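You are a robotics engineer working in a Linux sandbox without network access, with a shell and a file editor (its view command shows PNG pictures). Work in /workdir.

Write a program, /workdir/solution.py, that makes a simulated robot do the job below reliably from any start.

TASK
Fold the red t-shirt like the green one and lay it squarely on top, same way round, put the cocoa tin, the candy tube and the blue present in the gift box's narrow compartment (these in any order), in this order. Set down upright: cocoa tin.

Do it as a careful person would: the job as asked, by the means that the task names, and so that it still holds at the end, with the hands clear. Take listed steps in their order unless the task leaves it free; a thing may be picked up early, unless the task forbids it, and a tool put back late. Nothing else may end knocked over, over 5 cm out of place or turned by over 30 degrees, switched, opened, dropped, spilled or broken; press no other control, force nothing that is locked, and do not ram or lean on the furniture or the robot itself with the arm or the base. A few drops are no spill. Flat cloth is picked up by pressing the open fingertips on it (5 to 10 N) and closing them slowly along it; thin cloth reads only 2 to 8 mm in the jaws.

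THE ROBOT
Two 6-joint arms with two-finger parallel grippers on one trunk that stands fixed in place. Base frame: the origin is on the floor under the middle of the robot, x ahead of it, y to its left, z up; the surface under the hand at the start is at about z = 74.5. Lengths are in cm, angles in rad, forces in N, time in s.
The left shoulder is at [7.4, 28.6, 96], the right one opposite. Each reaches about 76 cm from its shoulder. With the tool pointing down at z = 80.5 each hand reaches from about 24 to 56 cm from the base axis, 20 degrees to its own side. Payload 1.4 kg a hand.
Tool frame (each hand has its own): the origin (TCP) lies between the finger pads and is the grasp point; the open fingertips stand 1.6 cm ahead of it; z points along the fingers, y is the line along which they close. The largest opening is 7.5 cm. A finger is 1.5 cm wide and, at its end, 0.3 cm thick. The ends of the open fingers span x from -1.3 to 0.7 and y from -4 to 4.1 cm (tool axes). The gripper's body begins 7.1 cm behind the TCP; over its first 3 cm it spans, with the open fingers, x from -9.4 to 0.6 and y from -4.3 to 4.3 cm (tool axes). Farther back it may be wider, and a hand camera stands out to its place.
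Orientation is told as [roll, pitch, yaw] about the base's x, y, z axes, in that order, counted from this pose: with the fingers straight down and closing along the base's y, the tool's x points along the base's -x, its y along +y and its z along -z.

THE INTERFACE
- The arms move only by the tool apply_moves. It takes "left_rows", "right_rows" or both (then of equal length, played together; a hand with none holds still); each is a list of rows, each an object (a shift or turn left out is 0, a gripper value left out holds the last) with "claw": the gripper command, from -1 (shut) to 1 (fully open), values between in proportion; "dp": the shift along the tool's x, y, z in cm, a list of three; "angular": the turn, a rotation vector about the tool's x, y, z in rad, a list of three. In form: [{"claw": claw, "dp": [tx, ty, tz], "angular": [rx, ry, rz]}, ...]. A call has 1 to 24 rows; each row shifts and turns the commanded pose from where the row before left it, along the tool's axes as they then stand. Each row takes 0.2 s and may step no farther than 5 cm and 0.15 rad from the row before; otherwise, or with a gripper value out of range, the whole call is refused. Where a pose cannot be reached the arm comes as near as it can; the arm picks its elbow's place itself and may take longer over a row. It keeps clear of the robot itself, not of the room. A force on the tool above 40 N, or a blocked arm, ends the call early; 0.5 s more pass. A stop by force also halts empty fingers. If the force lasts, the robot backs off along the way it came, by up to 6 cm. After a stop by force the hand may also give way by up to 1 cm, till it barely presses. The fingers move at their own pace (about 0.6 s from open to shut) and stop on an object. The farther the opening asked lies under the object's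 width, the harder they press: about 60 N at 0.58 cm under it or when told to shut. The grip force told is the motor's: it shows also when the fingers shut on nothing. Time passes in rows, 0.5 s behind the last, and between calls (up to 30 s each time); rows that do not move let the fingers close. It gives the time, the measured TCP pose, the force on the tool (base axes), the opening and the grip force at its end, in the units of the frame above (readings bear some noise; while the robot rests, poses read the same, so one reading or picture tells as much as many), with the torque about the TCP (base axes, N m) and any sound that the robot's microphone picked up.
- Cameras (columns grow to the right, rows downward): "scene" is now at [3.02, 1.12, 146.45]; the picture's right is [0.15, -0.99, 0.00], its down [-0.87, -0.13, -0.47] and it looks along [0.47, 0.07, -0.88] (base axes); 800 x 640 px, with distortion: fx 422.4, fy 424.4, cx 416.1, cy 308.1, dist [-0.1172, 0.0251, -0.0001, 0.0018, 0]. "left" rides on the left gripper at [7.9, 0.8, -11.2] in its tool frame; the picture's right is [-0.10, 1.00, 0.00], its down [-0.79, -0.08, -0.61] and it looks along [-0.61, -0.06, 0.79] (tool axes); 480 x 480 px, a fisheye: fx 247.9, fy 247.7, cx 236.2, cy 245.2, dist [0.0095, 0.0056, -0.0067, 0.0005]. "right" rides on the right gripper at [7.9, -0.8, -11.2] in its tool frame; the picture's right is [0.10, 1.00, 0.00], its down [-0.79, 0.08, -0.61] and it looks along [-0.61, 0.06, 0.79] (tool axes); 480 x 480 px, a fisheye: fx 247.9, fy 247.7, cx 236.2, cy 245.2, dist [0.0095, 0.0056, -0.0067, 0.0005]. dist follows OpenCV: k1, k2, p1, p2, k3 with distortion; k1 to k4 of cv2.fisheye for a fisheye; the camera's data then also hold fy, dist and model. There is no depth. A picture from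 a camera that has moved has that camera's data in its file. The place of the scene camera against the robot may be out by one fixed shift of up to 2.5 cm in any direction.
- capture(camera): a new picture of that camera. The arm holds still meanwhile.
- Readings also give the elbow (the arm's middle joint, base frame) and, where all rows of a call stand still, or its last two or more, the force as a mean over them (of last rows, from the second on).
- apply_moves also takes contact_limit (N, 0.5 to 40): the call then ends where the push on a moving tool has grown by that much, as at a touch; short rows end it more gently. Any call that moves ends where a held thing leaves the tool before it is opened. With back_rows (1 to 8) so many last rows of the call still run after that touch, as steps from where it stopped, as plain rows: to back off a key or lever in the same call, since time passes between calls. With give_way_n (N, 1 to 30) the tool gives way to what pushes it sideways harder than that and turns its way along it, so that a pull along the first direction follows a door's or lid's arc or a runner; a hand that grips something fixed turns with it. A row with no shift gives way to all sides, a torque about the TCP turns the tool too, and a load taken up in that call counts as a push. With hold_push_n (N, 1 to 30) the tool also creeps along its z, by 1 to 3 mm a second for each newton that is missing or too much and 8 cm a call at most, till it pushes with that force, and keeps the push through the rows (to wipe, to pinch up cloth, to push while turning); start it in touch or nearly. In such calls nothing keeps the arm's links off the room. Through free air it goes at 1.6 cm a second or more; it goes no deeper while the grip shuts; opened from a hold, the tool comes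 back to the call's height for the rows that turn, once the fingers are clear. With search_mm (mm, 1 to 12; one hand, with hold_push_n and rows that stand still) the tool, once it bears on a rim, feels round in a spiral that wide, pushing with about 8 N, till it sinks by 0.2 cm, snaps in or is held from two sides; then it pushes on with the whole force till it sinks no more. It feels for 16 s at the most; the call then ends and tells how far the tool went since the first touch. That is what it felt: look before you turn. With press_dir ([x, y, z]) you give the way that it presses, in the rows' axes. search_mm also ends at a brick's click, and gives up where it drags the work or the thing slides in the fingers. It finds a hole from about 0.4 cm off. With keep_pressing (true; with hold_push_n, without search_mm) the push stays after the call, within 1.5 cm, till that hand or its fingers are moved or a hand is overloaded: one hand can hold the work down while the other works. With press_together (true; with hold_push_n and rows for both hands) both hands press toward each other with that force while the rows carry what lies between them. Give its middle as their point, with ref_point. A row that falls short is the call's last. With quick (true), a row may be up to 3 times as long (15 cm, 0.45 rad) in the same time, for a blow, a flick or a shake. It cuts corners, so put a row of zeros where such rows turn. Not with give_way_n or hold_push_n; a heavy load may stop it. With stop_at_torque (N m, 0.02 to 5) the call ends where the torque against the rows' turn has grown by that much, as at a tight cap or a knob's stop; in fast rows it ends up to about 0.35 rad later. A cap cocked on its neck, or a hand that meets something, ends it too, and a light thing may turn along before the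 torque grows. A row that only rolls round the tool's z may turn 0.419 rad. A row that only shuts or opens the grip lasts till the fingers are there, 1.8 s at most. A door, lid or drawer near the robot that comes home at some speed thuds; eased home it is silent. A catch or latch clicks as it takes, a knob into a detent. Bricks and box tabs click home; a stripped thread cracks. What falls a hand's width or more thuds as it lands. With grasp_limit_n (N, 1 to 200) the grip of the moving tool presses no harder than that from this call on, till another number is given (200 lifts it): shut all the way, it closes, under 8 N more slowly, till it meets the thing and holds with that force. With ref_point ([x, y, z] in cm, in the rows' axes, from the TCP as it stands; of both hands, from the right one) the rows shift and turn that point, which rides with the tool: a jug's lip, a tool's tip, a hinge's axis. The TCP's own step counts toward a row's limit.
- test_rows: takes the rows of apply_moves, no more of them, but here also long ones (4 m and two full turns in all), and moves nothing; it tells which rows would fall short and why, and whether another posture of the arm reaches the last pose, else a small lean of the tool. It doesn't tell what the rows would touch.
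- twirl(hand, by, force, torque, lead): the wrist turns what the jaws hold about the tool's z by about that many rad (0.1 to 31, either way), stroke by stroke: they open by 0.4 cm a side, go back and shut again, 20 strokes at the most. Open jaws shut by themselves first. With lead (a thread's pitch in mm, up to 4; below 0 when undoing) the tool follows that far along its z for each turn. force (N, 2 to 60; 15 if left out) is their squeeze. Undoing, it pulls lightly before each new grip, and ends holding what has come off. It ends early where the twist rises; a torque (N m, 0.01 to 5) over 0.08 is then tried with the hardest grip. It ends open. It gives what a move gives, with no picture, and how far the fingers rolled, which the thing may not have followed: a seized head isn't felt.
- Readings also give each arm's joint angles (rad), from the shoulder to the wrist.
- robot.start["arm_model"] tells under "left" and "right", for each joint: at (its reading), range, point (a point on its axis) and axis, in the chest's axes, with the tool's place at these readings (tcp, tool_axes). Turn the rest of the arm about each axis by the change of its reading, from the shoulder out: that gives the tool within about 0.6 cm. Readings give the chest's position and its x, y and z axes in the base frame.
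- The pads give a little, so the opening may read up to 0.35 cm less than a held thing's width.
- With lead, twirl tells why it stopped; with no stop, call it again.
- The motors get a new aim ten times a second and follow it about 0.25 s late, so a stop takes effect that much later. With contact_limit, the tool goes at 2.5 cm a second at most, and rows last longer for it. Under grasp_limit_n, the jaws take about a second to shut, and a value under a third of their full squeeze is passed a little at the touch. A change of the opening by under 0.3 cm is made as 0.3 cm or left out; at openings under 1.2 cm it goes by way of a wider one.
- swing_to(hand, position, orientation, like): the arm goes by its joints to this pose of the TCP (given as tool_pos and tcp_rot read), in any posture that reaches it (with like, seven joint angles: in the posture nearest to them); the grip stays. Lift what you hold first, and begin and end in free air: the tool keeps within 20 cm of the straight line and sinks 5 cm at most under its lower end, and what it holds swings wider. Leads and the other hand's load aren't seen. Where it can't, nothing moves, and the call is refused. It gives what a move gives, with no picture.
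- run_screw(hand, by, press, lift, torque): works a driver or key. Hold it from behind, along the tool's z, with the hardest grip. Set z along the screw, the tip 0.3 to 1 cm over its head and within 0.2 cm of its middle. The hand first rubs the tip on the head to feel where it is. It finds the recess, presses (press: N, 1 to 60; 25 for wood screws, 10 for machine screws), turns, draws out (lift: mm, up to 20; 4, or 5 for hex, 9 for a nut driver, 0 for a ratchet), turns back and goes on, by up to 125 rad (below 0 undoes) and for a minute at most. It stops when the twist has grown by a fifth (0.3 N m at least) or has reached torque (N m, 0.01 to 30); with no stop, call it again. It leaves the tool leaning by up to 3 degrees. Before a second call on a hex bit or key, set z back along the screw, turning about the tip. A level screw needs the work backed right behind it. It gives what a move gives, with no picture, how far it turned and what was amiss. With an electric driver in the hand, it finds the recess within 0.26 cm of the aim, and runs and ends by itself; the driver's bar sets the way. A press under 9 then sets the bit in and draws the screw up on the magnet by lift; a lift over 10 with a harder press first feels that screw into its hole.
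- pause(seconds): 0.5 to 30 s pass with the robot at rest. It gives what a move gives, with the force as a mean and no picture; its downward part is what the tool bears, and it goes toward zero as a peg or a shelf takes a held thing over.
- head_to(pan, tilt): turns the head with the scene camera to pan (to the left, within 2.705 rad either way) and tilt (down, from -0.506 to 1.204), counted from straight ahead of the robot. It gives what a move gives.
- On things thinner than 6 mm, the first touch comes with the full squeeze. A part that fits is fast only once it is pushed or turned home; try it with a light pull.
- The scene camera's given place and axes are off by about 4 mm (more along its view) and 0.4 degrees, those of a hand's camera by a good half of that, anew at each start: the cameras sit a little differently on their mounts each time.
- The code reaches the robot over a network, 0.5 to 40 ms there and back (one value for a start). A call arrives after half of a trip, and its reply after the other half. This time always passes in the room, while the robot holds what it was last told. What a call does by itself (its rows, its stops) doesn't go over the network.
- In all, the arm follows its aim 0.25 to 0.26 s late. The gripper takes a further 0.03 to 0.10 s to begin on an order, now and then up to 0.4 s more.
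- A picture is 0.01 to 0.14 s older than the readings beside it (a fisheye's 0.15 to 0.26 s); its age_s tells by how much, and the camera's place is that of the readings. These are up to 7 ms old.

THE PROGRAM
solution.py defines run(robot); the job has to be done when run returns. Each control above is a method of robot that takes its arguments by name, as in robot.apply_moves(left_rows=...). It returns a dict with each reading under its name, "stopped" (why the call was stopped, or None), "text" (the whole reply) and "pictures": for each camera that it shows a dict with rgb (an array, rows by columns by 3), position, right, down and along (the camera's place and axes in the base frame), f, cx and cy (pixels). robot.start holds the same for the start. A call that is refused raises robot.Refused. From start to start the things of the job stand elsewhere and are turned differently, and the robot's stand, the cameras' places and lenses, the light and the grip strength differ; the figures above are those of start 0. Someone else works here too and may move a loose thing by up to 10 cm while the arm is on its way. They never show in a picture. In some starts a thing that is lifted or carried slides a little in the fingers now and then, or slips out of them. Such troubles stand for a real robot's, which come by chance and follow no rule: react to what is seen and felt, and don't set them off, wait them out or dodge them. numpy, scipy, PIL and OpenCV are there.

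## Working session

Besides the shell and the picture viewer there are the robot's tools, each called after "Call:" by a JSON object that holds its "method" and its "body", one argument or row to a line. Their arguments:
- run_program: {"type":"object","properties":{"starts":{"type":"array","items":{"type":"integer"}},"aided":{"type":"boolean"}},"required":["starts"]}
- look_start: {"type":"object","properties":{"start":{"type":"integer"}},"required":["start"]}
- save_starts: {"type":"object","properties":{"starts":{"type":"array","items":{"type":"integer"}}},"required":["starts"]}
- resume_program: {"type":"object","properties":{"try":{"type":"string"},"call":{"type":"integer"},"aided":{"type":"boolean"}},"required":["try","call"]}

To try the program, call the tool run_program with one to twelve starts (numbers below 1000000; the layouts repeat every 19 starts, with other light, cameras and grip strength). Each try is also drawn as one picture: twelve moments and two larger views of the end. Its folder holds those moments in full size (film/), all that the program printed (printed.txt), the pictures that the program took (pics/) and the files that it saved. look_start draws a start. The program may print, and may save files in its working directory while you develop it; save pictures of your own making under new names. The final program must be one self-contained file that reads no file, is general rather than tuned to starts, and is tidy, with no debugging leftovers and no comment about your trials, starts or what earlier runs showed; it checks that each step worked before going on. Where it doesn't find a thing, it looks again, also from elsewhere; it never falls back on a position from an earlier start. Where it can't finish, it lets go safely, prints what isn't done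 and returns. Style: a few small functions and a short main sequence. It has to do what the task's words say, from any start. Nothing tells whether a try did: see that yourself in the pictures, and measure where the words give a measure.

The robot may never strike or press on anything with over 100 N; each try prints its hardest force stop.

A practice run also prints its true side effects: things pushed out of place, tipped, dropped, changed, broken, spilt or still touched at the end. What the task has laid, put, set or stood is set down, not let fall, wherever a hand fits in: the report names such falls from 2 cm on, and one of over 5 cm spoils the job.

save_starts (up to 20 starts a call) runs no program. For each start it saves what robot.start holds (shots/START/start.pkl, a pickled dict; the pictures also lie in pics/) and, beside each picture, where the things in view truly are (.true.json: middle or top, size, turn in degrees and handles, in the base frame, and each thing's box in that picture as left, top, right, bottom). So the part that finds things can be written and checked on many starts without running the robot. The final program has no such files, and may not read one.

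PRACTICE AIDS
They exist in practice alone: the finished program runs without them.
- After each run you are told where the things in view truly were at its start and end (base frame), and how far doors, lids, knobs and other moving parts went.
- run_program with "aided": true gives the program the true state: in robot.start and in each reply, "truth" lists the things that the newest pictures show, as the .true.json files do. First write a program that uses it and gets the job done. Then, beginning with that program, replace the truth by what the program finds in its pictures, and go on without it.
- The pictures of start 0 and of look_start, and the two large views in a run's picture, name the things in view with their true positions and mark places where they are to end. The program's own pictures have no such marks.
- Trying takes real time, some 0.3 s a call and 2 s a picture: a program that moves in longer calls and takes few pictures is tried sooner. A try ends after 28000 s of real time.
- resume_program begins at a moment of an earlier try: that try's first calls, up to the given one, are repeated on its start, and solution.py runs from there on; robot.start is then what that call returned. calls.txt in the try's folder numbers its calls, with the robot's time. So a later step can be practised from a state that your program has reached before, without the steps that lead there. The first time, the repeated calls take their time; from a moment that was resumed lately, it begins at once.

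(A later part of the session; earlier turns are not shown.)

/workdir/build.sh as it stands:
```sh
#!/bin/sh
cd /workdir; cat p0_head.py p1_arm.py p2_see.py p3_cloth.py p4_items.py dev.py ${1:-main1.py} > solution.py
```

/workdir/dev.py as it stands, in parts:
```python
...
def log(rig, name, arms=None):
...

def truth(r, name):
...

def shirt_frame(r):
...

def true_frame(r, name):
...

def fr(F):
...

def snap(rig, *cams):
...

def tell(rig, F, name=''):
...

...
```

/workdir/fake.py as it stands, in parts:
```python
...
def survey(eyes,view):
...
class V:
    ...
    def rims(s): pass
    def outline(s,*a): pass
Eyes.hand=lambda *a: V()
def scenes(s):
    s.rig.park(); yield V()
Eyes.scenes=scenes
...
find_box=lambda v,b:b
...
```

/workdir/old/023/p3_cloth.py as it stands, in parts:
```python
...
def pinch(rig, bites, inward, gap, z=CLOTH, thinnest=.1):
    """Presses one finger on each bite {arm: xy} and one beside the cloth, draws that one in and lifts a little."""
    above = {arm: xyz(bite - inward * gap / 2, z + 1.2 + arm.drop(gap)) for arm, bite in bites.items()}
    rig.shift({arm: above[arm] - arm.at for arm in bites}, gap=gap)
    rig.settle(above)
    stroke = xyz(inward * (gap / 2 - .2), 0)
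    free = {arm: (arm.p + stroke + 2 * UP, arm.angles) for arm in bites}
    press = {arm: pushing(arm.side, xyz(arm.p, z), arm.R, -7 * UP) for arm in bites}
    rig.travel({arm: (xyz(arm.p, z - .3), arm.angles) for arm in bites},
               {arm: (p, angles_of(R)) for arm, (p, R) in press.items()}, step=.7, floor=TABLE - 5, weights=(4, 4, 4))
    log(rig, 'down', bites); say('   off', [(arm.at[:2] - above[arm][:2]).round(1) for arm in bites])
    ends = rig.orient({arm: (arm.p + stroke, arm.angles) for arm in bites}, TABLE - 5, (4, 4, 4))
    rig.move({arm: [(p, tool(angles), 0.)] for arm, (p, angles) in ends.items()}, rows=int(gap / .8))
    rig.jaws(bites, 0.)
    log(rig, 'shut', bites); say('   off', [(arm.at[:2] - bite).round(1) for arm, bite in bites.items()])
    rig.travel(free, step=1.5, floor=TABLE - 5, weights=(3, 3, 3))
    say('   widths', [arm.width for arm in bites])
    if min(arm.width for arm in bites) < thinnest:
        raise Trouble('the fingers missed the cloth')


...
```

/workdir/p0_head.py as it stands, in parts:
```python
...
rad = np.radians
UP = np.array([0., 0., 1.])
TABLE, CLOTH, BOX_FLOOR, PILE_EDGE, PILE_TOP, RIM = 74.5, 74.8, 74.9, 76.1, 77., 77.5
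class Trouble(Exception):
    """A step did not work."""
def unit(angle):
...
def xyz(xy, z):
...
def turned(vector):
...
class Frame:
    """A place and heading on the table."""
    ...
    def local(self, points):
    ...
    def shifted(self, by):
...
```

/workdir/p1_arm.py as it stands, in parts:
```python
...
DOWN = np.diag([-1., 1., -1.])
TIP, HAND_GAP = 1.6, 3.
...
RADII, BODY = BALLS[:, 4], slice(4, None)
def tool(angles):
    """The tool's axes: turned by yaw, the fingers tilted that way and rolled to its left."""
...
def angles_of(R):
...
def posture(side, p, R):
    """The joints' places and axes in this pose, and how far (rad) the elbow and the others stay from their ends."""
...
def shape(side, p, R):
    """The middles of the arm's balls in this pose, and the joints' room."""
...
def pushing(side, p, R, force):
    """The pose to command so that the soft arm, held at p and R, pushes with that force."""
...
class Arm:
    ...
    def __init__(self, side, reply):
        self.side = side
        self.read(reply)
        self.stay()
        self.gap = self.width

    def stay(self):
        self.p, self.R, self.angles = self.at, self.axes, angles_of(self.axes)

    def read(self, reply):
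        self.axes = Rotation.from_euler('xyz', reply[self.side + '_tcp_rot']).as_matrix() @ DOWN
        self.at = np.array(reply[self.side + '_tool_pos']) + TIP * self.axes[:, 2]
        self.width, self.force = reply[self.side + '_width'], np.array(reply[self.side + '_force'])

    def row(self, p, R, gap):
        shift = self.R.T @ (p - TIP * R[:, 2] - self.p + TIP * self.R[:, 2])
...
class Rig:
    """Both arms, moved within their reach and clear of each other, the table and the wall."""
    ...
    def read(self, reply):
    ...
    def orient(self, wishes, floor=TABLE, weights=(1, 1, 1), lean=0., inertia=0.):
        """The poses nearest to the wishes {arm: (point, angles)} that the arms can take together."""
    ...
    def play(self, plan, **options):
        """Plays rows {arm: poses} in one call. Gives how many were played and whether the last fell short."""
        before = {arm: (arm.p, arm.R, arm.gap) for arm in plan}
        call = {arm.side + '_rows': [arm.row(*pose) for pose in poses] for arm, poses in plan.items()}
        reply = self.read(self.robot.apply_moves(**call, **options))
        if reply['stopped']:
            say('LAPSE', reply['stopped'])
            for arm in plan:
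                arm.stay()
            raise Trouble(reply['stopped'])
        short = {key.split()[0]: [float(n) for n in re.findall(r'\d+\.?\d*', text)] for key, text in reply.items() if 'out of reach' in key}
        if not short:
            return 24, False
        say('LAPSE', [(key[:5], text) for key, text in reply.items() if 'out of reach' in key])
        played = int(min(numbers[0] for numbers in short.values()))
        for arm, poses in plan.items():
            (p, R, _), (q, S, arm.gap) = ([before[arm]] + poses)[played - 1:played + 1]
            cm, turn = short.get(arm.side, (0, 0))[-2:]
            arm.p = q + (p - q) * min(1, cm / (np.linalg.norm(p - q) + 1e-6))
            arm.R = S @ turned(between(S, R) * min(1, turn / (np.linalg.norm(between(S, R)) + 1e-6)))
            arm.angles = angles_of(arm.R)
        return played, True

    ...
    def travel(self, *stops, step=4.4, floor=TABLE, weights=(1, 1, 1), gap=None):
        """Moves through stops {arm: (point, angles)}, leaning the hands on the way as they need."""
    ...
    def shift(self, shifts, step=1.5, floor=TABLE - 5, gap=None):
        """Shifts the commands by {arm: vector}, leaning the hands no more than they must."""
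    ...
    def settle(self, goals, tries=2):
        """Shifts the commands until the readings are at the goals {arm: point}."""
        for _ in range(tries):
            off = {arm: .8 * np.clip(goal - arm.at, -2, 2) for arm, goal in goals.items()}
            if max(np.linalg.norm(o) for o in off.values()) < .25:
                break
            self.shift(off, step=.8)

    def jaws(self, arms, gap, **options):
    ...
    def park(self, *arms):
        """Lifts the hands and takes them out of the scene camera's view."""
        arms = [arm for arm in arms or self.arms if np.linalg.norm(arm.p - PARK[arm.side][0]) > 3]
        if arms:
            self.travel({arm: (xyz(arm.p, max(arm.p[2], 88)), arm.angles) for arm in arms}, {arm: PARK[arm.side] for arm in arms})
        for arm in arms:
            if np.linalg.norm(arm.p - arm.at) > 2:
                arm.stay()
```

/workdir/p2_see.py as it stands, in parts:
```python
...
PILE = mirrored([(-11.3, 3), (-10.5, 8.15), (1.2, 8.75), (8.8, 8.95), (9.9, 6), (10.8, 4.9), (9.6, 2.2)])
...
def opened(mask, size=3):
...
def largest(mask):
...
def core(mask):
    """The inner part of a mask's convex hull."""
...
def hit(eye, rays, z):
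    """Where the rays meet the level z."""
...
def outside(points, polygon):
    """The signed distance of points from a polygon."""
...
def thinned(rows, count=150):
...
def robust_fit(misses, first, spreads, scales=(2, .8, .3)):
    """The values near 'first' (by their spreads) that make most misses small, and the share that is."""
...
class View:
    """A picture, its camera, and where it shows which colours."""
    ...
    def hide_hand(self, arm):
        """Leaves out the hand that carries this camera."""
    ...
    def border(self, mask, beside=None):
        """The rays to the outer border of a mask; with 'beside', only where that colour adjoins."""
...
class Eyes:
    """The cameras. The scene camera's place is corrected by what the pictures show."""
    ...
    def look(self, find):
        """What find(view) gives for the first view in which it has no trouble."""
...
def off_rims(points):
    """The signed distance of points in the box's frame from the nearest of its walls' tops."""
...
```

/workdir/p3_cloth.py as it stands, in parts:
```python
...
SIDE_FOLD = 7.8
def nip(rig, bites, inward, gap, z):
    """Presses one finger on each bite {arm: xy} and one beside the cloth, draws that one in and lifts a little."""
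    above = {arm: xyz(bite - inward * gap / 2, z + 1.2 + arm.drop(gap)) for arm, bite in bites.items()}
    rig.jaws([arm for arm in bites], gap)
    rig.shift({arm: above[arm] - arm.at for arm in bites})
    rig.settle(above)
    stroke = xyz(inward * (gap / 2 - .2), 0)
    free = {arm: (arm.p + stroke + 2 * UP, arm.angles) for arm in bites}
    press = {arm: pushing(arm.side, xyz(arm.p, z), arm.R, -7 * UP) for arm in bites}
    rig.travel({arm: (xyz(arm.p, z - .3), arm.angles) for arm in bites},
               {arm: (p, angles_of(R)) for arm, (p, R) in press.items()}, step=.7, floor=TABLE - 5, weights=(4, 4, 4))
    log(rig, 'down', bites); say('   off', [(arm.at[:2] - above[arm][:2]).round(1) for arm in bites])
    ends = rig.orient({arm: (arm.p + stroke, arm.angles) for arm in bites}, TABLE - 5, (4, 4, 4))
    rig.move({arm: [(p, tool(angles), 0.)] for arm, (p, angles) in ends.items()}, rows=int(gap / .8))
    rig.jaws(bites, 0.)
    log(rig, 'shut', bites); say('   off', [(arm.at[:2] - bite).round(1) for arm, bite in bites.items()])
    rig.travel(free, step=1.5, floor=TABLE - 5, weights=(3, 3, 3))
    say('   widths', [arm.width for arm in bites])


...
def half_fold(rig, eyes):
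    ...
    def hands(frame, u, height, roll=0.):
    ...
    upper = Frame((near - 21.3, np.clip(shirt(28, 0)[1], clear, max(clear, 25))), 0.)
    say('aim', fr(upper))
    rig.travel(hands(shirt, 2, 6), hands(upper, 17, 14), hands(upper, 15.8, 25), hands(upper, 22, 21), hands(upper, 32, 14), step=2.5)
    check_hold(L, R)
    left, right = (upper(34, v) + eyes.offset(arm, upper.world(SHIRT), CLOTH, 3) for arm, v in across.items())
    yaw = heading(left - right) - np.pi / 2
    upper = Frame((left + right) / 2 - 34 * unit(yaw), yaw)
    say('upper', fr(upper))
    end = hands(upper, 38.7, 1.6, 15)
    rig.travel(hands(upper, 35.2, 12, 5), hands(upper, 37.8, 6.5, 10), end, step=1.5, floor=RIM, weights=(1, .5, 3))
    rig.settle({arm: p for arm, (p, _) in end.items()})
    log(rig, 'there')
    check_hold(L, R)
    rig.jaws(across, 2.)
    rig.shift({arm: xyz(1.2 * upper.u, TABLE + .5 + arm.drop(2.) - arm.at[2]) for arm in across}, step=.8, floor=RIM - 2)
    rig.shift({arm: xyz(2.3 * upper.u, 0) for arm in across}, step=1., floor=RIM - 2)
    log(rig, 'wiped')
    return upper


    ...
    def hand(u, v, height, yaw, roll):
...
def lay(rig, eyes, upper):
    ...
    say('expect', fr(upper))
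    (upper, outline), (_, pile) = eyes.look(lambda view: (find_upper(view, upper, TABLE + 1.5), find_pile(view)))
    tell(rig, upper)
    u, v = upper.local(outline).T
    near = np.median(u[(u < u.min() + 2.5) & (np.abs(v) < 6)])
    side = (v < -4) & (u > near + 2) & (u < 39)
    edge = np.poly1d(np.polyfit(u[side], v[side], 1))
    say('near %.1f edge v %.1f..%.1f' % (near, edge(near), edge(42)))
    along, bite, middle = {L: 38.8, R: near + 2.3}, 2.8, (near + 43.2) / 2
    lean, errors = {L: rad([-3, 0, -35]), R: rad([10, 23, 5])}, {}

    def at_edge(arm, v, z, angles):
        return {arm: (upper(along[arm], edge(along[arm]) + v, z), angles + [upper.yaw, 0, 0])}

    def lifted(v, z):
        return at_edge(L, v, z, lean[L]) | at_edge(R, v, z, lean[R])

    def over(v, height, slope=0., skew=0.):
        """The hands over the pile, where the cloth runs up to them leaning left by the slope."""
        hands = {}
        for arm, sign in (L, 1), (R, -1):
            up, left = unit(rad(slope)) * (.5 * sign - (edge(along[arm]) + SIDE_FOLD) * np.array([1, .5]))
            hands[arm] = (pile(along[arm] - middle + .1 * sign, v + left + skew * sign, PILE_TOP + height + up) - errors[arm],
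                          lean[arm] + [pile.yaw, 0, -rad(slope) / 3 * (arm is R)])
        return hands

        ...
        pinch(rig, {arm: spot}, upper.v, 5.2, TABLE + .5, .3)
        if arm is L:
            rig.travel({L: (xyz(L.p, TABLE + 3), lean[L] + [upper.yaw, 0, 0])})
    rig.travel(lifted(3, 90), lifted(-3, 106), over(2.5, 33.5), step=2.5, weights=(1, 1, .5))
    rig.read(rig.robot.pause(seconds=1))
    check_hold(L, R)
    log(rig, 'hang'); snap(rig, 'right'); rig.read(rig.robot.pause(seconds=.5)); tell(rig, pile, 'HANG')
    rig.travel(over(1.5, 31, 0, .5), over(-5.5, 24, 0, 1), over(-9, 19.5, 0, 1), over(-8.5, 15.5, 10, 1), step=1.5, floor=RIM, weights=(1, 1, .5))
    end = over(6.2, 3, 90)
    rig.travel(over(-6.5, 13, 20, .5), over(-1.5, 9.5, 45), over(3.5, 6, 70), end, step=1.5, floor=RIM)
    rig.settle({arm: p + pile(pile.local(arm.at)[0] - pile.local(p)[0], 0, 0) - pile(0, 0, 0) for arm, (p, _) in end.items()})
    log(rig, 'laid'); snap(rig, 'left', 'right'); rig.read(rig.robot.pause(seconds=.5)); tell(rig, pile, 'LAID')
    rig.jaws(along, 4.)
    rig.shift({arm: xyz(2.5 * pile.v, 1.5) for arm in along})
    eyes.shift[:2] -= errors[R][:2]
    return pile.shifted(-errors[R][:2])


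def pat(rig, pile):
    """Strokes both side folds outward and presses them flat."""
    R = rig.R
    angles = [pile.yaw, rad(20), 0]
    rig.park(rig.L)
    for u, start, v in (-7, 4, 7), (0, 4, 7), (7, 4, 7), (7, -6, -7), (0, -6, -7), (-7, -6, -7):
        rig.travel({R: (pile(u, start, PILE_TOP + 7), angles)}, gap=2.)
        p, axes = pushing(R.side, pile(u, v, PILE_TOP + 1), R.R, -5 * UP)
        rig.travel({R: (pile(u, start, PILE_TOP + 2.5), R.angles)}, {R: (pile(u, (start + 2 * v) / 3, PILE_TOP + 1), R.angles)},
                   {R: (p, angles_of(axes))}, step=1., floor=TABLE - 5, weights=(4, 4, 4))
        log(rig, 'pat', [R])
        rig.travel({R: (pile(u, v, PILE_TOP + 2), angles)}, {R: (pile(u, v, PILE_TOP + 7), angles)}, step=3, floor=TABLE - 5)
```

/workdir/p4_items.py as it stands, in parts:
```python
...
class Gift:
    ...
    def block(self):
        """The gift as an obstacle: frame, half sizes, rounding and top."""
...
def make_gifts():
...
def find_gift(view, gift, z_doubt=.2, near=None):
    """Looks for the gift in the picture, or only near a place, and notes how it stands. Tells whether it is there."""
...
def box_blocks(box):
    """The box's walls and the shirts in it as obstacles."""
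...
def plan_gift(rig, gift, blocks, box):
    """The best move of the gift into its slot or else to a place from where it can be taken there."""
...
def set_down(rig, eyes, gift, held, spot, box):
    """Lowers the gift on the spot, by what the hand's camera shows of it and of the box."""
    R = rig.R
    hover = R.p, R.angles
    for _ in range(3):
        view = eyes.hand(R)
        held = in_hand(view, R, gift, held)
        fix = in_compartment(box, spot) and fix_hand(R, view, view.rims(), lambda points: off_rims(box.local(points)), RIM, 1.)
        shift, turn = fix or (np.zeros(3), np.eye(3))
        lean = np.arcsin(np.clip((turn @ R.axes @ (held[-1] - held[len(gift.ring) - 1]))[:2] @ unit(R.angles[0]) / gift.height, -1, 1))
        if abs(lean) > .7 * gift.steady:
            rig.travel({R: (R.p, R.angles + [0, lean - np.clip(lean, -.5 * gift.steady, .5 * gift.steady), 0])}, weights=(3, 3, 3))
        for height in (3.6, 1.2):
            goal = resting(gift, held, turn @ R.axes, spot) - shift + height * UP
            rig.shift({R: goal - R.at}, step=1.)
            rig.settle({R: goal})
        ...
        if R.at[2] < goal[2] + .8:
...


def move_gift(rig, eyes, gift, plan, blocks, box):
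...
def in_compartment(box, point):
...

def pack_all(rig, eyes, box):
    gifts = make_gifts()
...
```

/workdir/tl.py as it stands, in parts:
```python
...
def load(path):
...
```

View /workdir/v/fin.png

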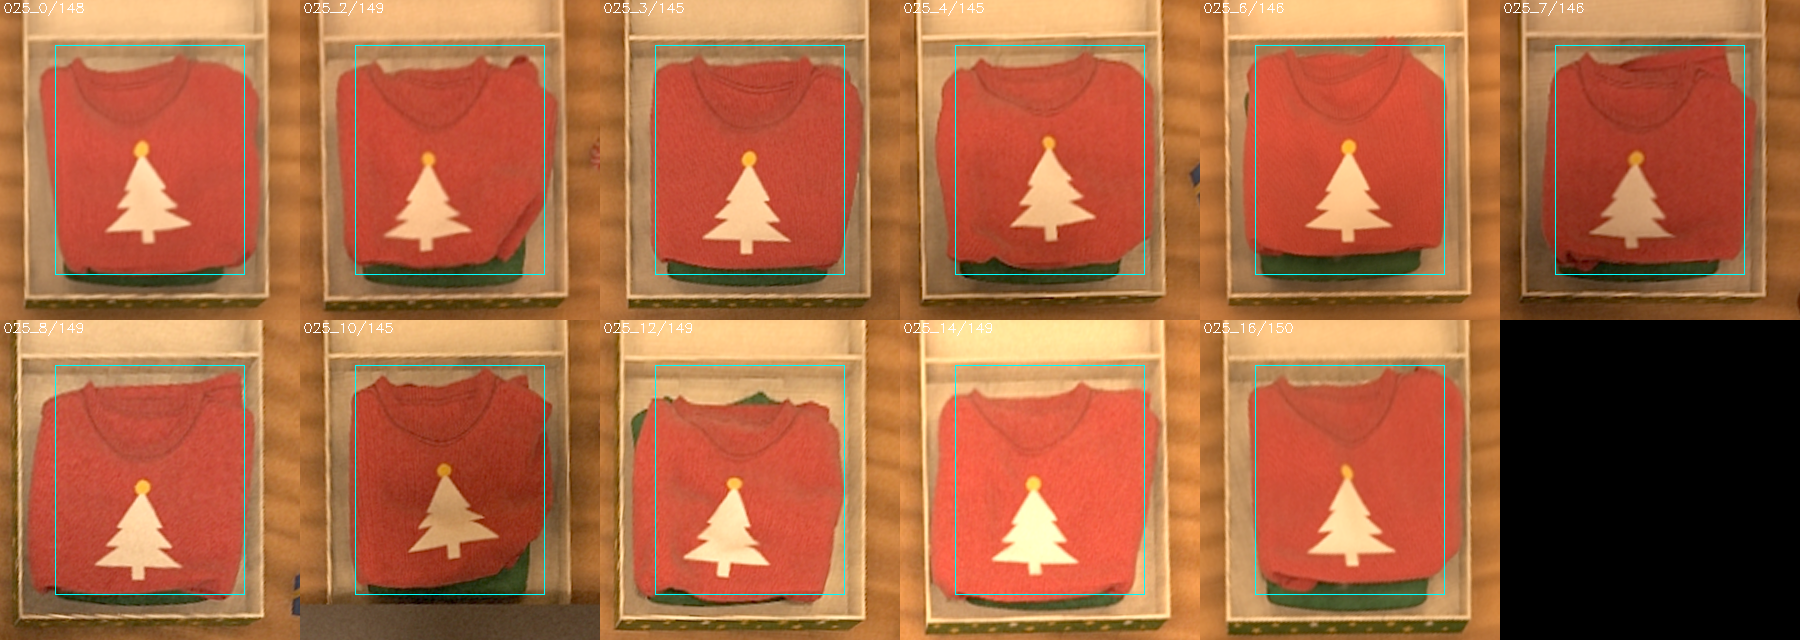

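```bash
cd /workdir; mkdir -p old/025; cp p*.py old/025/; for s in 9 14 3 12; do grep -E -B1 -A1 "^there|LAPSE" runs/025_start$s/log.txt | head -5 | cut -c1-200; echo; done; cat > /tmp/a.py <<'E'
say=print
exec(open('/workdir/p0_head.py').read()); exec(open('/workdir/p1_arm.py').read())
import re,sys
for s in (9,14,3,12):
  for l in open(f'/workdir/runs/025_start{s}/log.txt'):
    if l.startswith(('there','wiped')) and '| r' in l:
        g=[np.array(x.split(),float) for x in re.findall(r'\[([^\]]*)\]',l)]
        print(s,l[:5],g[4],g[6],posture('right',g[4]+g[5],tool(rad(g[6])))[2].round(2))
E
python /tmp/a.py; python - <<'E'
import pickle
s=pickle.load(open('/workdir/shots/0/start.pkl','rb'))
print([ (j['range']) for j in s['arm_model']['right']['joints']] if 'joints' in s['arm_model']['right'] else s['arm_model']['right'])
E
```

```text
upper (8.5 30.2 4°)
there   t=38 l [46.2 46.5 76.2] d[-0.4 -0.1 -1.3] a[93. -1. 13.] F[ 0. -0.  2.] w 0.19 | r [48.8 19.9 76.9] d[-1.  -1.7 -2.6] a[43. 44.  9.] F[4. 4. 6.] w 0.23
LAPSE [('right', "row 1 (row 1: the arm can't take that pose from this posture; short by 0.0 cm and 0.087 rad)")]
wiped   t=49 l [47.5 46.6 75.3] d[ 1.7  0.  -1.2] a[94.  0. 12.] F[-5. -1.  4.] w 1.94 | r [51.8 20.2 76.9] d[-0.5 -1.7 -4.2] a[20. 40. 37.] F[-5. -4.  7.] w 2.01
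--

upper (10.5 28.1 3°)
there   t=39 l [48.4 43.5 76.1] d[-0.2  0.4 -0.6] a[93.  3. 13.] F[-4. -2.  0.] w 0.22 | r [50.6 17.2 76.8] d[-1.3 -1.3 -2.5] a[53. 43.  8.] F[4. 3. 6.] w 0.22
LAPSE [('right', "row 1 (row 1: the arm can't take that pose from this posture; short by 0.0 cm and 0.087 rad)")]
wiped   t=50 l [51.4 44.2 75.3] d[ 0.3 -0.1 -0.7] a[93.  5.  8.] F[-2. -1.  1.] w 2.02 | r [52.6 17.  76.9] d[ 0.2 -0.9 -4.1] a[20. 37. 32.] F[ -9. -10.  14.] w 2.02
--

upper (8.8 29.7 2°)
there   t=39 l [46.7 45.2 76. ] d[-0.3  0.4 -0.5] a[92. -1. 14.] F[3. 1. 1.] w 0.22 | r [48.1 17.2 76.6] d[ 0.2 -0.1 -1.7] a[60. 40. 10.] F[-4. -5.  1.] w 0.29
wiped   t=53 l [49.4 45.9 75.5] d[ 0.5 -0.1 -0.4] a[93.  2.  9.] F[-2.  1.  1.] w 2.02 | r [52.1 18.  76.7] d[-0.3 -0.8 -2.7] a[ 66.  41. -19.] F[-0.  0.  2.] w 2.05
--
drag 7.2

upper (13.4 23.2 3°)
there   t=38 l [51.6 39.6 76.3] d[-0.1  0.2 -1.2] a[94.  8. 11.] F[-4. -0.  1.] w 0.21 | r [53.2 11.  76.7] d[-0.2 -0.5 -2. ] a[62. 41.  9.] F[1. 1. 2.] w 0.21
wiped   t=42 l [54.7 40.2 75.3] d[ 0.3 -0.2 -1.1] a[94.  9.  4.] F[-5. -1.  1.] w 1.99 | r [56.3 11.6 76.2] d[ 0.2 -0.9 -2.3] a[ 58.  40. -10.] F[-6. -4.  3.] w 2.02
--
drag 5.7

9 there [48.8 19.9 76.9] [43. 44.  9.] [0.61 1.43]
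9 wiped [51.8 20.2 76.9] [20. 40. 37.] [0.59 1.35]
14 there [50.6 17.2 76.8] [53. 43.  8.] [0.57 1.36]
14 wiped [52.6 17.  76.9] [20. 37. 32.] [0.48 1.45]
3 there [48.1 17.2 76.6] [60. 40. 10.] [0.33 1.13]
3 wiped [52.1 18.  76.7] [ 66.  41. -19.] [0.43 1.35]
12 there [53.2 11.  76.7] [62. 41.  9.] [0.39 1.13]
12 wiped [56.3 11.6 76.2] [ 58.  40. -10.] [0.36 1.23]
{'at': [0.10088, 0.00279, 0.0, 1.90764, 1.23011, 1.55928, 0.09407], 'range': [[-2.58309, 3.01942], [-1.53589, 2.05949], [0.0, 0.0], [0.03491, 3.05433], [-1.53589, 1.53589], [0.03491, 3.10669], [-2.05949, 2.05949]], 'point': [[6.0, -30.0, -4.09], [7.99, -29.8, 0.0], [7.99, -29.8, 0.0], [8.06, -29.79, 26.4], [33.03, -27.26, 23.9], [36.97, -26.87, 16.5], [33.04, -27.22, 12.97]], 'axis': [[0.0, 0.0, 1.0], [-0.1007, 0.9949, 0.0], [0.0, 0.0, 0.0], [-0.1007, 0.9949, 0.0], [-0.1007, 0.9949, 0.0], [-0.9949, -0.1007, -0.001], [-0.0001, 0.0115, -0.9999]], 'slides': [False, False, False, False, False, False, False], 'tcp': [28.64, -27.1, -0.13], 'tool_axes': [[-1.0, -0.0067, 0.0001], [-0.0067, 0.9999, 0.0115], [-0.0001, 0.0115, -0.9999]]}
```

```bash
cd /workdir; cat > t16.py <<'E'
import sys,json,glob,re
from tl import *
say=print
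exec(open('p0_head.py').read()); exec(open('p1_arm.py').read()); exec(open('p2_see.py').read())
class A: pass
out=[]
for d in sorted(sum((glob.glob(f'runs/{r}_*') for r in sys.argv[1:]),[])):
    L=open(d+'/log.txt').read().splitlines(); s=int(d.split('start')[1])%19
    E=[l for l in L if l.startswith('TRUE END')]
    if not E: continue
    T={t['name']:t for t in json.load(open(f'shots/{s}/pics/000_scene.true.json'))['things']}
    G,B=(Frame(T[k]['centre'],rad(T[k]['yaw']+90)) for k in ('folded green t-shirt','flat gift box'))
    view=View(load(sorted(glob.glob(d+'/pics/*right.png'))[-2]))
    l=[x for x in L if x.startswith('hang')][0]; e=-float(re.search(r'edge v (-[\d.]+?)\.\.',[x for x in L if x.startswith('near')][0])[1])
    g=re.findall(r'\[([^\]]*)\]',l); arm=A(); arm.side='right'; arm.at=np.array(g[4].split(),float); Lat=np.array(g[0].split(),float)
    green=opened(view.green); rays=view.border(green,(view.pale|view.wood)&~core(green))
    rays=thinned(rays[np.abs(outside(G.local(hit(view.eye,rays,76.5)),PILE))<5]); 
    rims=view.rims(); rims=thinned(rims[np.abs(off_rims(B.local(hit(view.eye,rims,RIM))))<4])
    def cam(x):
        t=turned(x[3:]); return arm.at+x[:3]+t@(view.eye-arm.at),t
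    def misses(x):
        eye,t=cam(x)
        return np.r_[outside(G.local(hit(eye,rays@t.T,76.5)),PILE),off_rims(B.local(hit(eye,rims@t.T,RIM)))]
    x,share=robust_fit(misses,np.zeros(6),[1,1,.7,.06,.06,.06])
    eye,t=cam(x)
    red=view.border(largest(view.red))@t.T
    z=arm.at[2]+x[2]-(e-2.5+16.65)
    P=G.local(hit(eye,red,z)); k=P[:,0]<P[:,0].min()+.7
    c=np.array(json.loads(re.search(r'corners (\[\[.*?\]\])',E[0])[1])); c=c[np.argsort((np.arctan2(c[:,1],c[:,0])-np.pi/2)%(2*np.pi))]
    h=G.local(arm.at+x[:3]); out.append([P[:,0].min(),P[k,1].mean(),*h,z,c[1,0],c[1,1],c[2,0],c[2,1],c[0,0]])
    print(d[5:],'hand',h.round(1),'z',z.round(1),'corner',P[:,0].min().round(1),P[k,1].mean().round(1),'final NL',c[0],'NR',c[1],'FR',c[2])
print(np.corrcoef(np.array(out).T)[:5,5:].round(2))
E
python t16.py 024 025
```

```text
024_start1 hand [-9.7  5.2] z 88.0 corner -12.2 5.5 final NL [-10.7   8.2] NR [-10.   -7.6] FR [ 7.8 -8.3]
024_start11 hand [-9.9  5.1] z 87.0 corner -11.3 2.6 final NL [-11.7   7.8] NR [-13.1  -8.3] FR [  4.6 -10.7]
024_start12 hand [-8.9  4.2] z 87.6 corner -10.2 3.5 final NL [-10.9   8. ] NR [-12.1  -6.8] FR [  8.6 -11.2]
024_start18 hand [-9.2  3.9] z 86.9 corner -9.2 2.4 final NL [-8.9  9.1] NR [-9.7 -7.3] FR [ 9.2 -8.9]
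024_start2 hand [-9.3  4.5] z 88.1 corner -11.7 4.4 final NL [-9.1  8.9] NR [-11.8  -8.3] FR [10.8 -9.5]
024_start3 hand [-9.1  5.2] z 87.8 corner -11.3 4.1 final NL [-10.9   7.2] NR [-11.9  -8.7] FR [10.8 -9.3]
024_start5 hand [-10.2   5.2] z 88.0 corner -11.0 3.1 final NL [-11.2   6. ] NR [-8.2 -9.5] FR [10.1 -8.6]
024_start6 hand [-8.9  3.9] z 88.6 corner -13.4 3.4 final NL [-9.7  6.9] NR [-12.1  -8. ] FR [10.6 -8.8]
024_start8 hand [-8.9  4.2] z 87.8 corner -11.4 4.1 final NL [-10.3   8.6] NR [-12.1  -9.5] FR [ 9.4 -8.8]
025_start0 hand [-8.7  3.4] z 88.0 corner -9.8 0.2 final NL [-10.6   5.6] NR [ -8.9 -10.9] FR [10.8 -8.6]
025_start10 hand [-9.5  3.2] z 88.8 corner -9.4 2.5 final NL [-9.4  7.5] NR [-8.2 -6.9] FR [11.4 -8.8]
025_start12 hand [-7.6  3. ] z 87.6 corner -8.4 1.4 final NL [-10.1   9.1] NR [-10.6  -7.5] FR [ 9.4 -9.2]
025_start14 hand [-9.1  4.3] z 86.6 corner -6.8 3.1 final NL [-10.8   8.5] NR [-9.8 -8.9] FR [  9.8 -11.2]
025_start16 hand [-8.   2.6] z 87.2 corner -6.7 -0.5 final NL [-9.6  6.3] NR [ -7.8 -10.3] FR [  9.3 -11. ]
025_start2 hand [-8.1  2.9] z 88.2 corner -9.8 2.3 final NL [-9.5  7.8] NR [-8.6 -7.3] FR [11.2 -8.7]
025_start3 hand [-8.5  3.9] z 87.9 corner -8.3 2.8 final NL [-9.6  7.4] NR [-9.6 -9.4] FR [ 10.5 -11. ]
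025_start4 hand [-8.4  3.4] z 88.4 corner -9.6 4.1 final NL [-9.8  8.1] NR [ -7.2 -10.5] FR [10.8 -9.2]
025_start6 hand [-7.8  2.8] z 88.6 corner -9.9 1.4 final NL [-8.8  8.2] NR [-7.9 -9.6] FR [13.4 -7. ]
025_start7 hand [-8.2  2.7] z 88.6 corner -9.2 3.9 final NL [-9.6  7.2] NR [-9.3 -9.1] FR [13. -8.]
025_start8 hand [-8.   2.7] z 87.9 corner -9.6 2.9 final NL [-10.3   8.5] NR [-10.9  -8.6] FR [11.8 -9.7]
[[ 0.52 -0.23  0.16 -0.41  0.2 ]
 [-0.4   0.3  -0.08  0.1  -0.19]
 [ 0.27 -0.23  0.51  0.08  0.49]
 [-0.51  0.16 -0.59 -0.17 -0.62]
 [ 0.29 -0.04  0.66  0.67  0.42]]
```

```bash
cd /workdir; cat > /tmp/a.py <<'E'
say=print
exec(open('/workdir/p0_head.py').read()); exec(open('/workdir/p1_arm.py').read())
import pickle
class Rb: start=pickle.load(open('/workdir/shots/0/start.pkl','rb'))
rig=Rig(Rb); L,R=rig.arms
for p in ((52,19.5),(54,21),(52,16),(55,11),(47,8),(50,13)):
  for w,roll in (((2,1,1),0),((2,1,1),15),((1,1,2),15)):
    o=rig.orient({L:((p[0]-1,p[1]+28,75.6),rad([93,0,15])),R:((*p,75.6),rad([93,0,roll]))},RIM,w)
    q,a=o[R]; b,room=shape('right',q,tool(a))
    print(p,w,roll,np.degrees(a).round(),room.round(2),(b[:,2]-RADII)[BODY].min().round(1),np.degrees(o[L][1]).round())
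E
python /tmp/a.py
```

```text
(52, 19.5) (2, 1, 1) 0 [ 94.  31. -33.] [0.3  1.13] 80.2 [93.  3.  5.]
(52, 19.5) (2, 1, 1) 15 [ 93.  35. -29.] [0.3  1.16] 79.5 [93.  3.  5.]
(52, 19.5) (1, 1, 2) 15 [ 95.  35. -29.] [0.3  1.13] 79.5 [93.  9.  7.]
(54, 21) (2, 1, 1) 0 [ 96.  34. -40.] [0.29 1.04] 79.0 [93.  6.  0.]
(54, 21) (2, 1, 1) 15 [ 99.  34. -39.] [0.3 1. ] 79.1 [93.  6.  0.]
(54, 21) (1, 1, 2) 15 [ 89.  35. -41.] [0.29 1.12] 78.8 [95.  9.  1.]
(52, 16) (2, 1, 1) 0 [ 94.  25. -28.] [0.3 1.1] 81.6 [93.  2.  8.]
(52, 16) (2, 1, 1) 15 [ 93.  32. -22.] [0.3 1.1] 80.4 [93.  2.  8.]
(52, 16) (1, 1, 2) 15 [ 78.  37. -16.] [0.3  1.13] 79.4 [94.  6.  9.]
(55, 11) (2, 1, 1) 0 [ 94.  21. -27.] [0.3  1.03] 82.0 [93.  2.  4.]
(55, 11) (2, 1, 1) 15 [ 93.  27. -22.] [0.3  1.02] 81.7 [93.  2.  4.]
(55, 11) (1, 1, 2) 15 [69. 37. -9.] [0.3  1.08] 79.5 [97.  4.  5.]
(47, 8) (2, 1, 1) 0 [ 94.  11. -12.] [0.3  0.67] 84.5 [93.  0. 15.]
(47, 8) (2, 1, 1) 15 [93. 18. -6.] [0.3  0.67] 84.6 [93.  0. 15.]
(47, 8) (1, 1, 2) 15 [80. 29.  8.] [0.3 0.7] 81.7 [93.  0. 15.]
(50, 13) (2, 1, 1) 0 [ 94.  20. -21.] [0.3  0.92] 82.9 [93.  0. 14.]
(50, 13) (2, 1, 1) 15 [ 93.  26. -15.] [0.3  0.92] 82.2 [93.  0. 14.]
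(50, 13) (1, 1, 2) 15 [68. 37.  6.] [0.3  0.99] 79.5 [93.  1. 14.]
```

```bash
cd /workdir; python - <<'E'
def sub(f,*pairs):
    s=open(f).read()
    for a,b in pairs:
        assert a in s,(f,a[:60])
        s=s.replace(a,b)
    open(f,'w').write(s)
sub('p1_arm.py',
("""        self.gap = self.width

    def stay(self):
        self.p, self.R, self.angles = self.at, self.axes, angles_of(self.axes)
""","""        self.gap, self.unsure = self.width, False

    def stay(self):
        self.p, self.R, self.angles = self.at, self.axes, angles_of(self.axes)
"""),
("""np.array(reply[self.side + '_force'])
""","""np.array(reply[self.side + '_force'])
        self.joints = list(reply[self.side + '_joint angles'])
"""),
("""            arm.angles = angles_of(arm.R)
        return played, True""","""            arm.angles, arm.unsure = angles_of(arm.R), arm.unsure or arm.side in short
        return played, True"""),
("""        for arm in arms:
            if np.linalg.norm(arm.p - arm.at) > 2:
                arm.stay()
""","""        for arm in arms:
            if arm.unsure:
                self.reset(arm)

    def reset(self, arm):
        \"\"\"Gives the arm its pose outright, since rows that fall short leave the commanded pose in doubt.\"\"\"
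        self.read(self.robot.swing_to(hand=arm.side, position=(arm.p - TIP * arm.R[:, 2]).tolist(), like=arm.joints,
                                      orientation=Rotation.from_matrix(arm.R @ DOWN).as_euler('xyz').tolist()))
        log(self, 'reset')
        arm.unsure = False

    def let_go(self):
        \"\"\"Lowers whatever the hands hold, opens them and parks them.\"\"\"
        holding = [arm for arm in self.arms if arm.gap < 1]
        if holding:
            self.travel({arm: (xyz(arm.p, min(arm.p[2], 83)), arm.angles) for arm in holding}, step=2, floor=RIM)
            self.jaws(holding, 4.)
        self.park()
"""))
sub('p3_cloth.py',
("""    end = hands(upper, 38.7, 1.6, 15)
    rig.travel(hands(upper, 35.2, 12, 5), hands(upper, 37.8, 6.5, 10), end, step=1.5, floor=RIM, weights=(1, .5, 3))
""","""    wiped = rig.orient(hands(upper, 41, 1, 15), RIM + 1, (2, 1, 1))
    end = {arm: (upper(37.4, v, TABLE + 1.6), wiped[arm][1]) for arm, v in across.items()}
    rig.travel(hands(upper, 34.4, 12, 5), hands(upper, 36.7, 6.5, 10), end, step=1.5, floor=RIM, weights=(2, 1, 1))
"""),
("step=.8, floor=RIM - 2)","step=.8)"),("step=1., floor=RIM - 2)","step=1.)"),
("""    press = {arm: pushing(arm.side, xyz(arm.p, z), arm.R, -7 * UP) for arm in bites}
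    rig.travel({arm: (xyz(arm.p, z - .3), arm.angles) for arm in bites},""",
"""    touch = {arm: arm.p + (z - arm.at[2]) * UP for arm in bites}
    press = {arm: pushing(arm.side, touch[arm], arm.R, -7 * UP) for arm in bites}
    rig.travel({arm: (touch[arm] - .3 * UP, arm.angles) for arm in bites},"""),
("rig.jaws([arm for arm in bites], gap)\n    rig.shift({arm: above[arm] - arm.at for arm in bites})","rig.shift({arm: above[arm] - arm.at for arm in bites}, gap=gap)"),
("{L: 38.8, R: near + 2.3}, 2.8, (near + 43.2) / 2","{L: 38.2, R: near + 2.1}, 2.8, (near + 44.2) / 2"),
("up, left = unit(rad(slope)) * (.5 * sign - (edge(along[arm]) + SIDE_FOLD) * np.array([1, .5]))","extra = -edge(along[arm]) - SIDE_FOLD\n            up, left = unit(rad(slope)) * [extra, (extra + sign) / 2]"),
("end = over(6.2, 3, 90)","end = over(6, 3, 90)"),
("""    eyes.shift[:2] -= errors[R][:2]
    return pile.shifted(-errors[R][:2])
""","""    eyes.shift[:2] -= errors[R][:2]
    return pile.shifted(-errors[R][:2])
"""),
("""        rig.travel({R: (pile(u, start, PILE_TOP + 2.5), R.angles)}, {R: (pile(u, (start + 2 * v) / 3, PILE_TOP + 1), R.angles)},
""","""        rig.travel({R: (pile(u, start, PILE_TOP + 2.8), R.angles)}, {R: (pile(u, v, PILE_TOP + 1.8), R.angles)},
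"""))
s=open('p3_cloth.py').read()
s+='''

def check_shirt(view, pile):
    """Tells how far (cm) the red shirt's edges lie from the green one's at the most."""
    u, v = pile.local(view.outline(largest(view.red), PILE_TOP + 1.5)).T
    if len(u) < 40:
        raise Trouble('the red shirt is not to be seen')
    edges = np.r_[np.percentile(u, [3, 97]), np.percentile(v, [3, 97])]
    say('edges', edges.round(1))
    return np.abs(edges - [-11.45, 11.45, -9.45, 9.45]).max()
'''
open('p3_cloth.py','w').write(s)
s=open('p4_items.py').read()
s=s[:s.index('def pack_all')]+'''def find_gifts(rig, eyes, gifts):
    """The gifts that are to be seen; the right hand's camera helps to look for those that the head's misses."""
    def views():
        yield from eyes.scenes()
        for x, y in (34, -30), (44, -32), (46, -14):
            rig.travel({rig.R: ((x, y, 98), [0, 0, 0])})
            yield eyes.hand(rig.R).hide_hand(rig.R)

    seen = []
    for view in views():
        seen += [gift for gift in gifts if gift not in seen and find_gift(view, gift)]
        if len(seen) == len(gifts):
            break
    return seen


def pack_all(rig, eyes, box):
    """Moves gifts until a look shows them all in the compartment, the tin upright. Gives the names of those that are not."""
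    gifts = make_gifts()
    rig.spare[0] = .12
    for moves_left in range(12, -1, -1):
        seen = find_gifts(rig, eyes, gifts)
        loose = [gift for gift in seen if not in_compartment(box, gift.middle) or gift.lying and gift is gifts[0]]
        if not loose or not moves_left:
            return [gift.name for gift in gifts if gift in loose or gift not in seen]
        blocks = {gift: box_blocks(box) + [other.block() for other in seen if other is not gift] for gift in loose}
        plans = {gift: plan_gift(rig, gift, blocks[gift], box) for gift in loose}
        gift = max(loose, key=lambda gift: plans[gift][0])
        try:
            move_gift(rig, eyes, gift, plans[gift], blocks[gift], box)
        except Trouble as trouble:
            log(rig, 'RETRY', [rig.R]); say(trouble); snap(rig, 'right')
            gift.failed.append(plans[gift][1])
            rig.jaws([rig.R], gift.opening)
'''
open('p4_items.py','w').write(s)
open('main1.py','w').write('''

# ---------------------------------------------------------------- the job

def retried(step, rig, eyes, *facts):
    """Runs a step of the folding; after trouble it lets go and begins that step anew, with a fresh look."""
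    for _ in range(2):
        try:
            return step(rig, eyes, *facts)
        except Trouble as trouble:
            log(rig, 'RETRY'); say(trouble)
            rig.let_go()
    return step(rig, eyes, *facts)


def run(robot):
    rig = Rig(robot)
    eyes = Eyes(rig)
    G = true_frame(robot.start, 'folded green'); say('true', fr(shirt_frame(robot.start)), fr(true_frame(robot.start, 'flat gift')), fr(G))
    rig.R.unsure = True; say()
    undone = ['the red t-shirt', 'the gifts']
    try:
        eyes.look(lambda view: survey(eyes, view))
        upper = retried(half_fold, rig, eyes)
        upper = retried(side_fold, rig, eyes, upper)
        pile = retried(lay, rig, eyes, upper)
        pat(rig, pile)
        off, box = eyes.look(lambda view: (check_shirt(view, pile), find_box(view, pile.shifted(4.9 * pile.u))))
        rig.read(robot.pause(seconds=.5)); tell(rig, None, 'END')
        undone = [f'the red t-shirt (an edge is {off:.1f} cm off)'] * int(off > 2.5) + ['the gifts']
        undone[-1:] = pack_all(rig, eyes, box)
    except (Trouble, robot.Refused) as trouble:
        log(rig, 'TROUBLE'); say(trouble)
        print('Stopped:', trouble)
        rig.let_go()
    print('Not done: ' + ', '.join(undone) if undone else 'Done.')
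''')
s=open('dev.py').read()
s=s.replace("""    if t:
""","""    if F is None:
        F = true_frame(rig.last if truth(rig.last, 'folded green') else rig.robot.start, 'folded green')
    if t:
""")
open('dev.py','w').write(s)
s=open('fake.py').read()
s=s.replace("    def outline(s,*a): pass\n","    def outline(s,*a): pass\n    def hide_hand(s,*a): return s\ncheck_shirt=lambda *a:0\n")
open('fake.py','w').write(s)
E
./build.sh main1.py; timeout 550 python fake.py 9 10 14
```

```text
Traceback (most recent call last):
  File "/workdir/fake.py", line 65, in <module>
    f=Fake(int(n)); run(f); print(n,'t=%.0f'%f.r['t'],*f.worst,sep='\n   ',flush=True)
                    ~~~^^^
  File "<string>", line 1218, in run
TypeError: must assign iterable to extended slice
```

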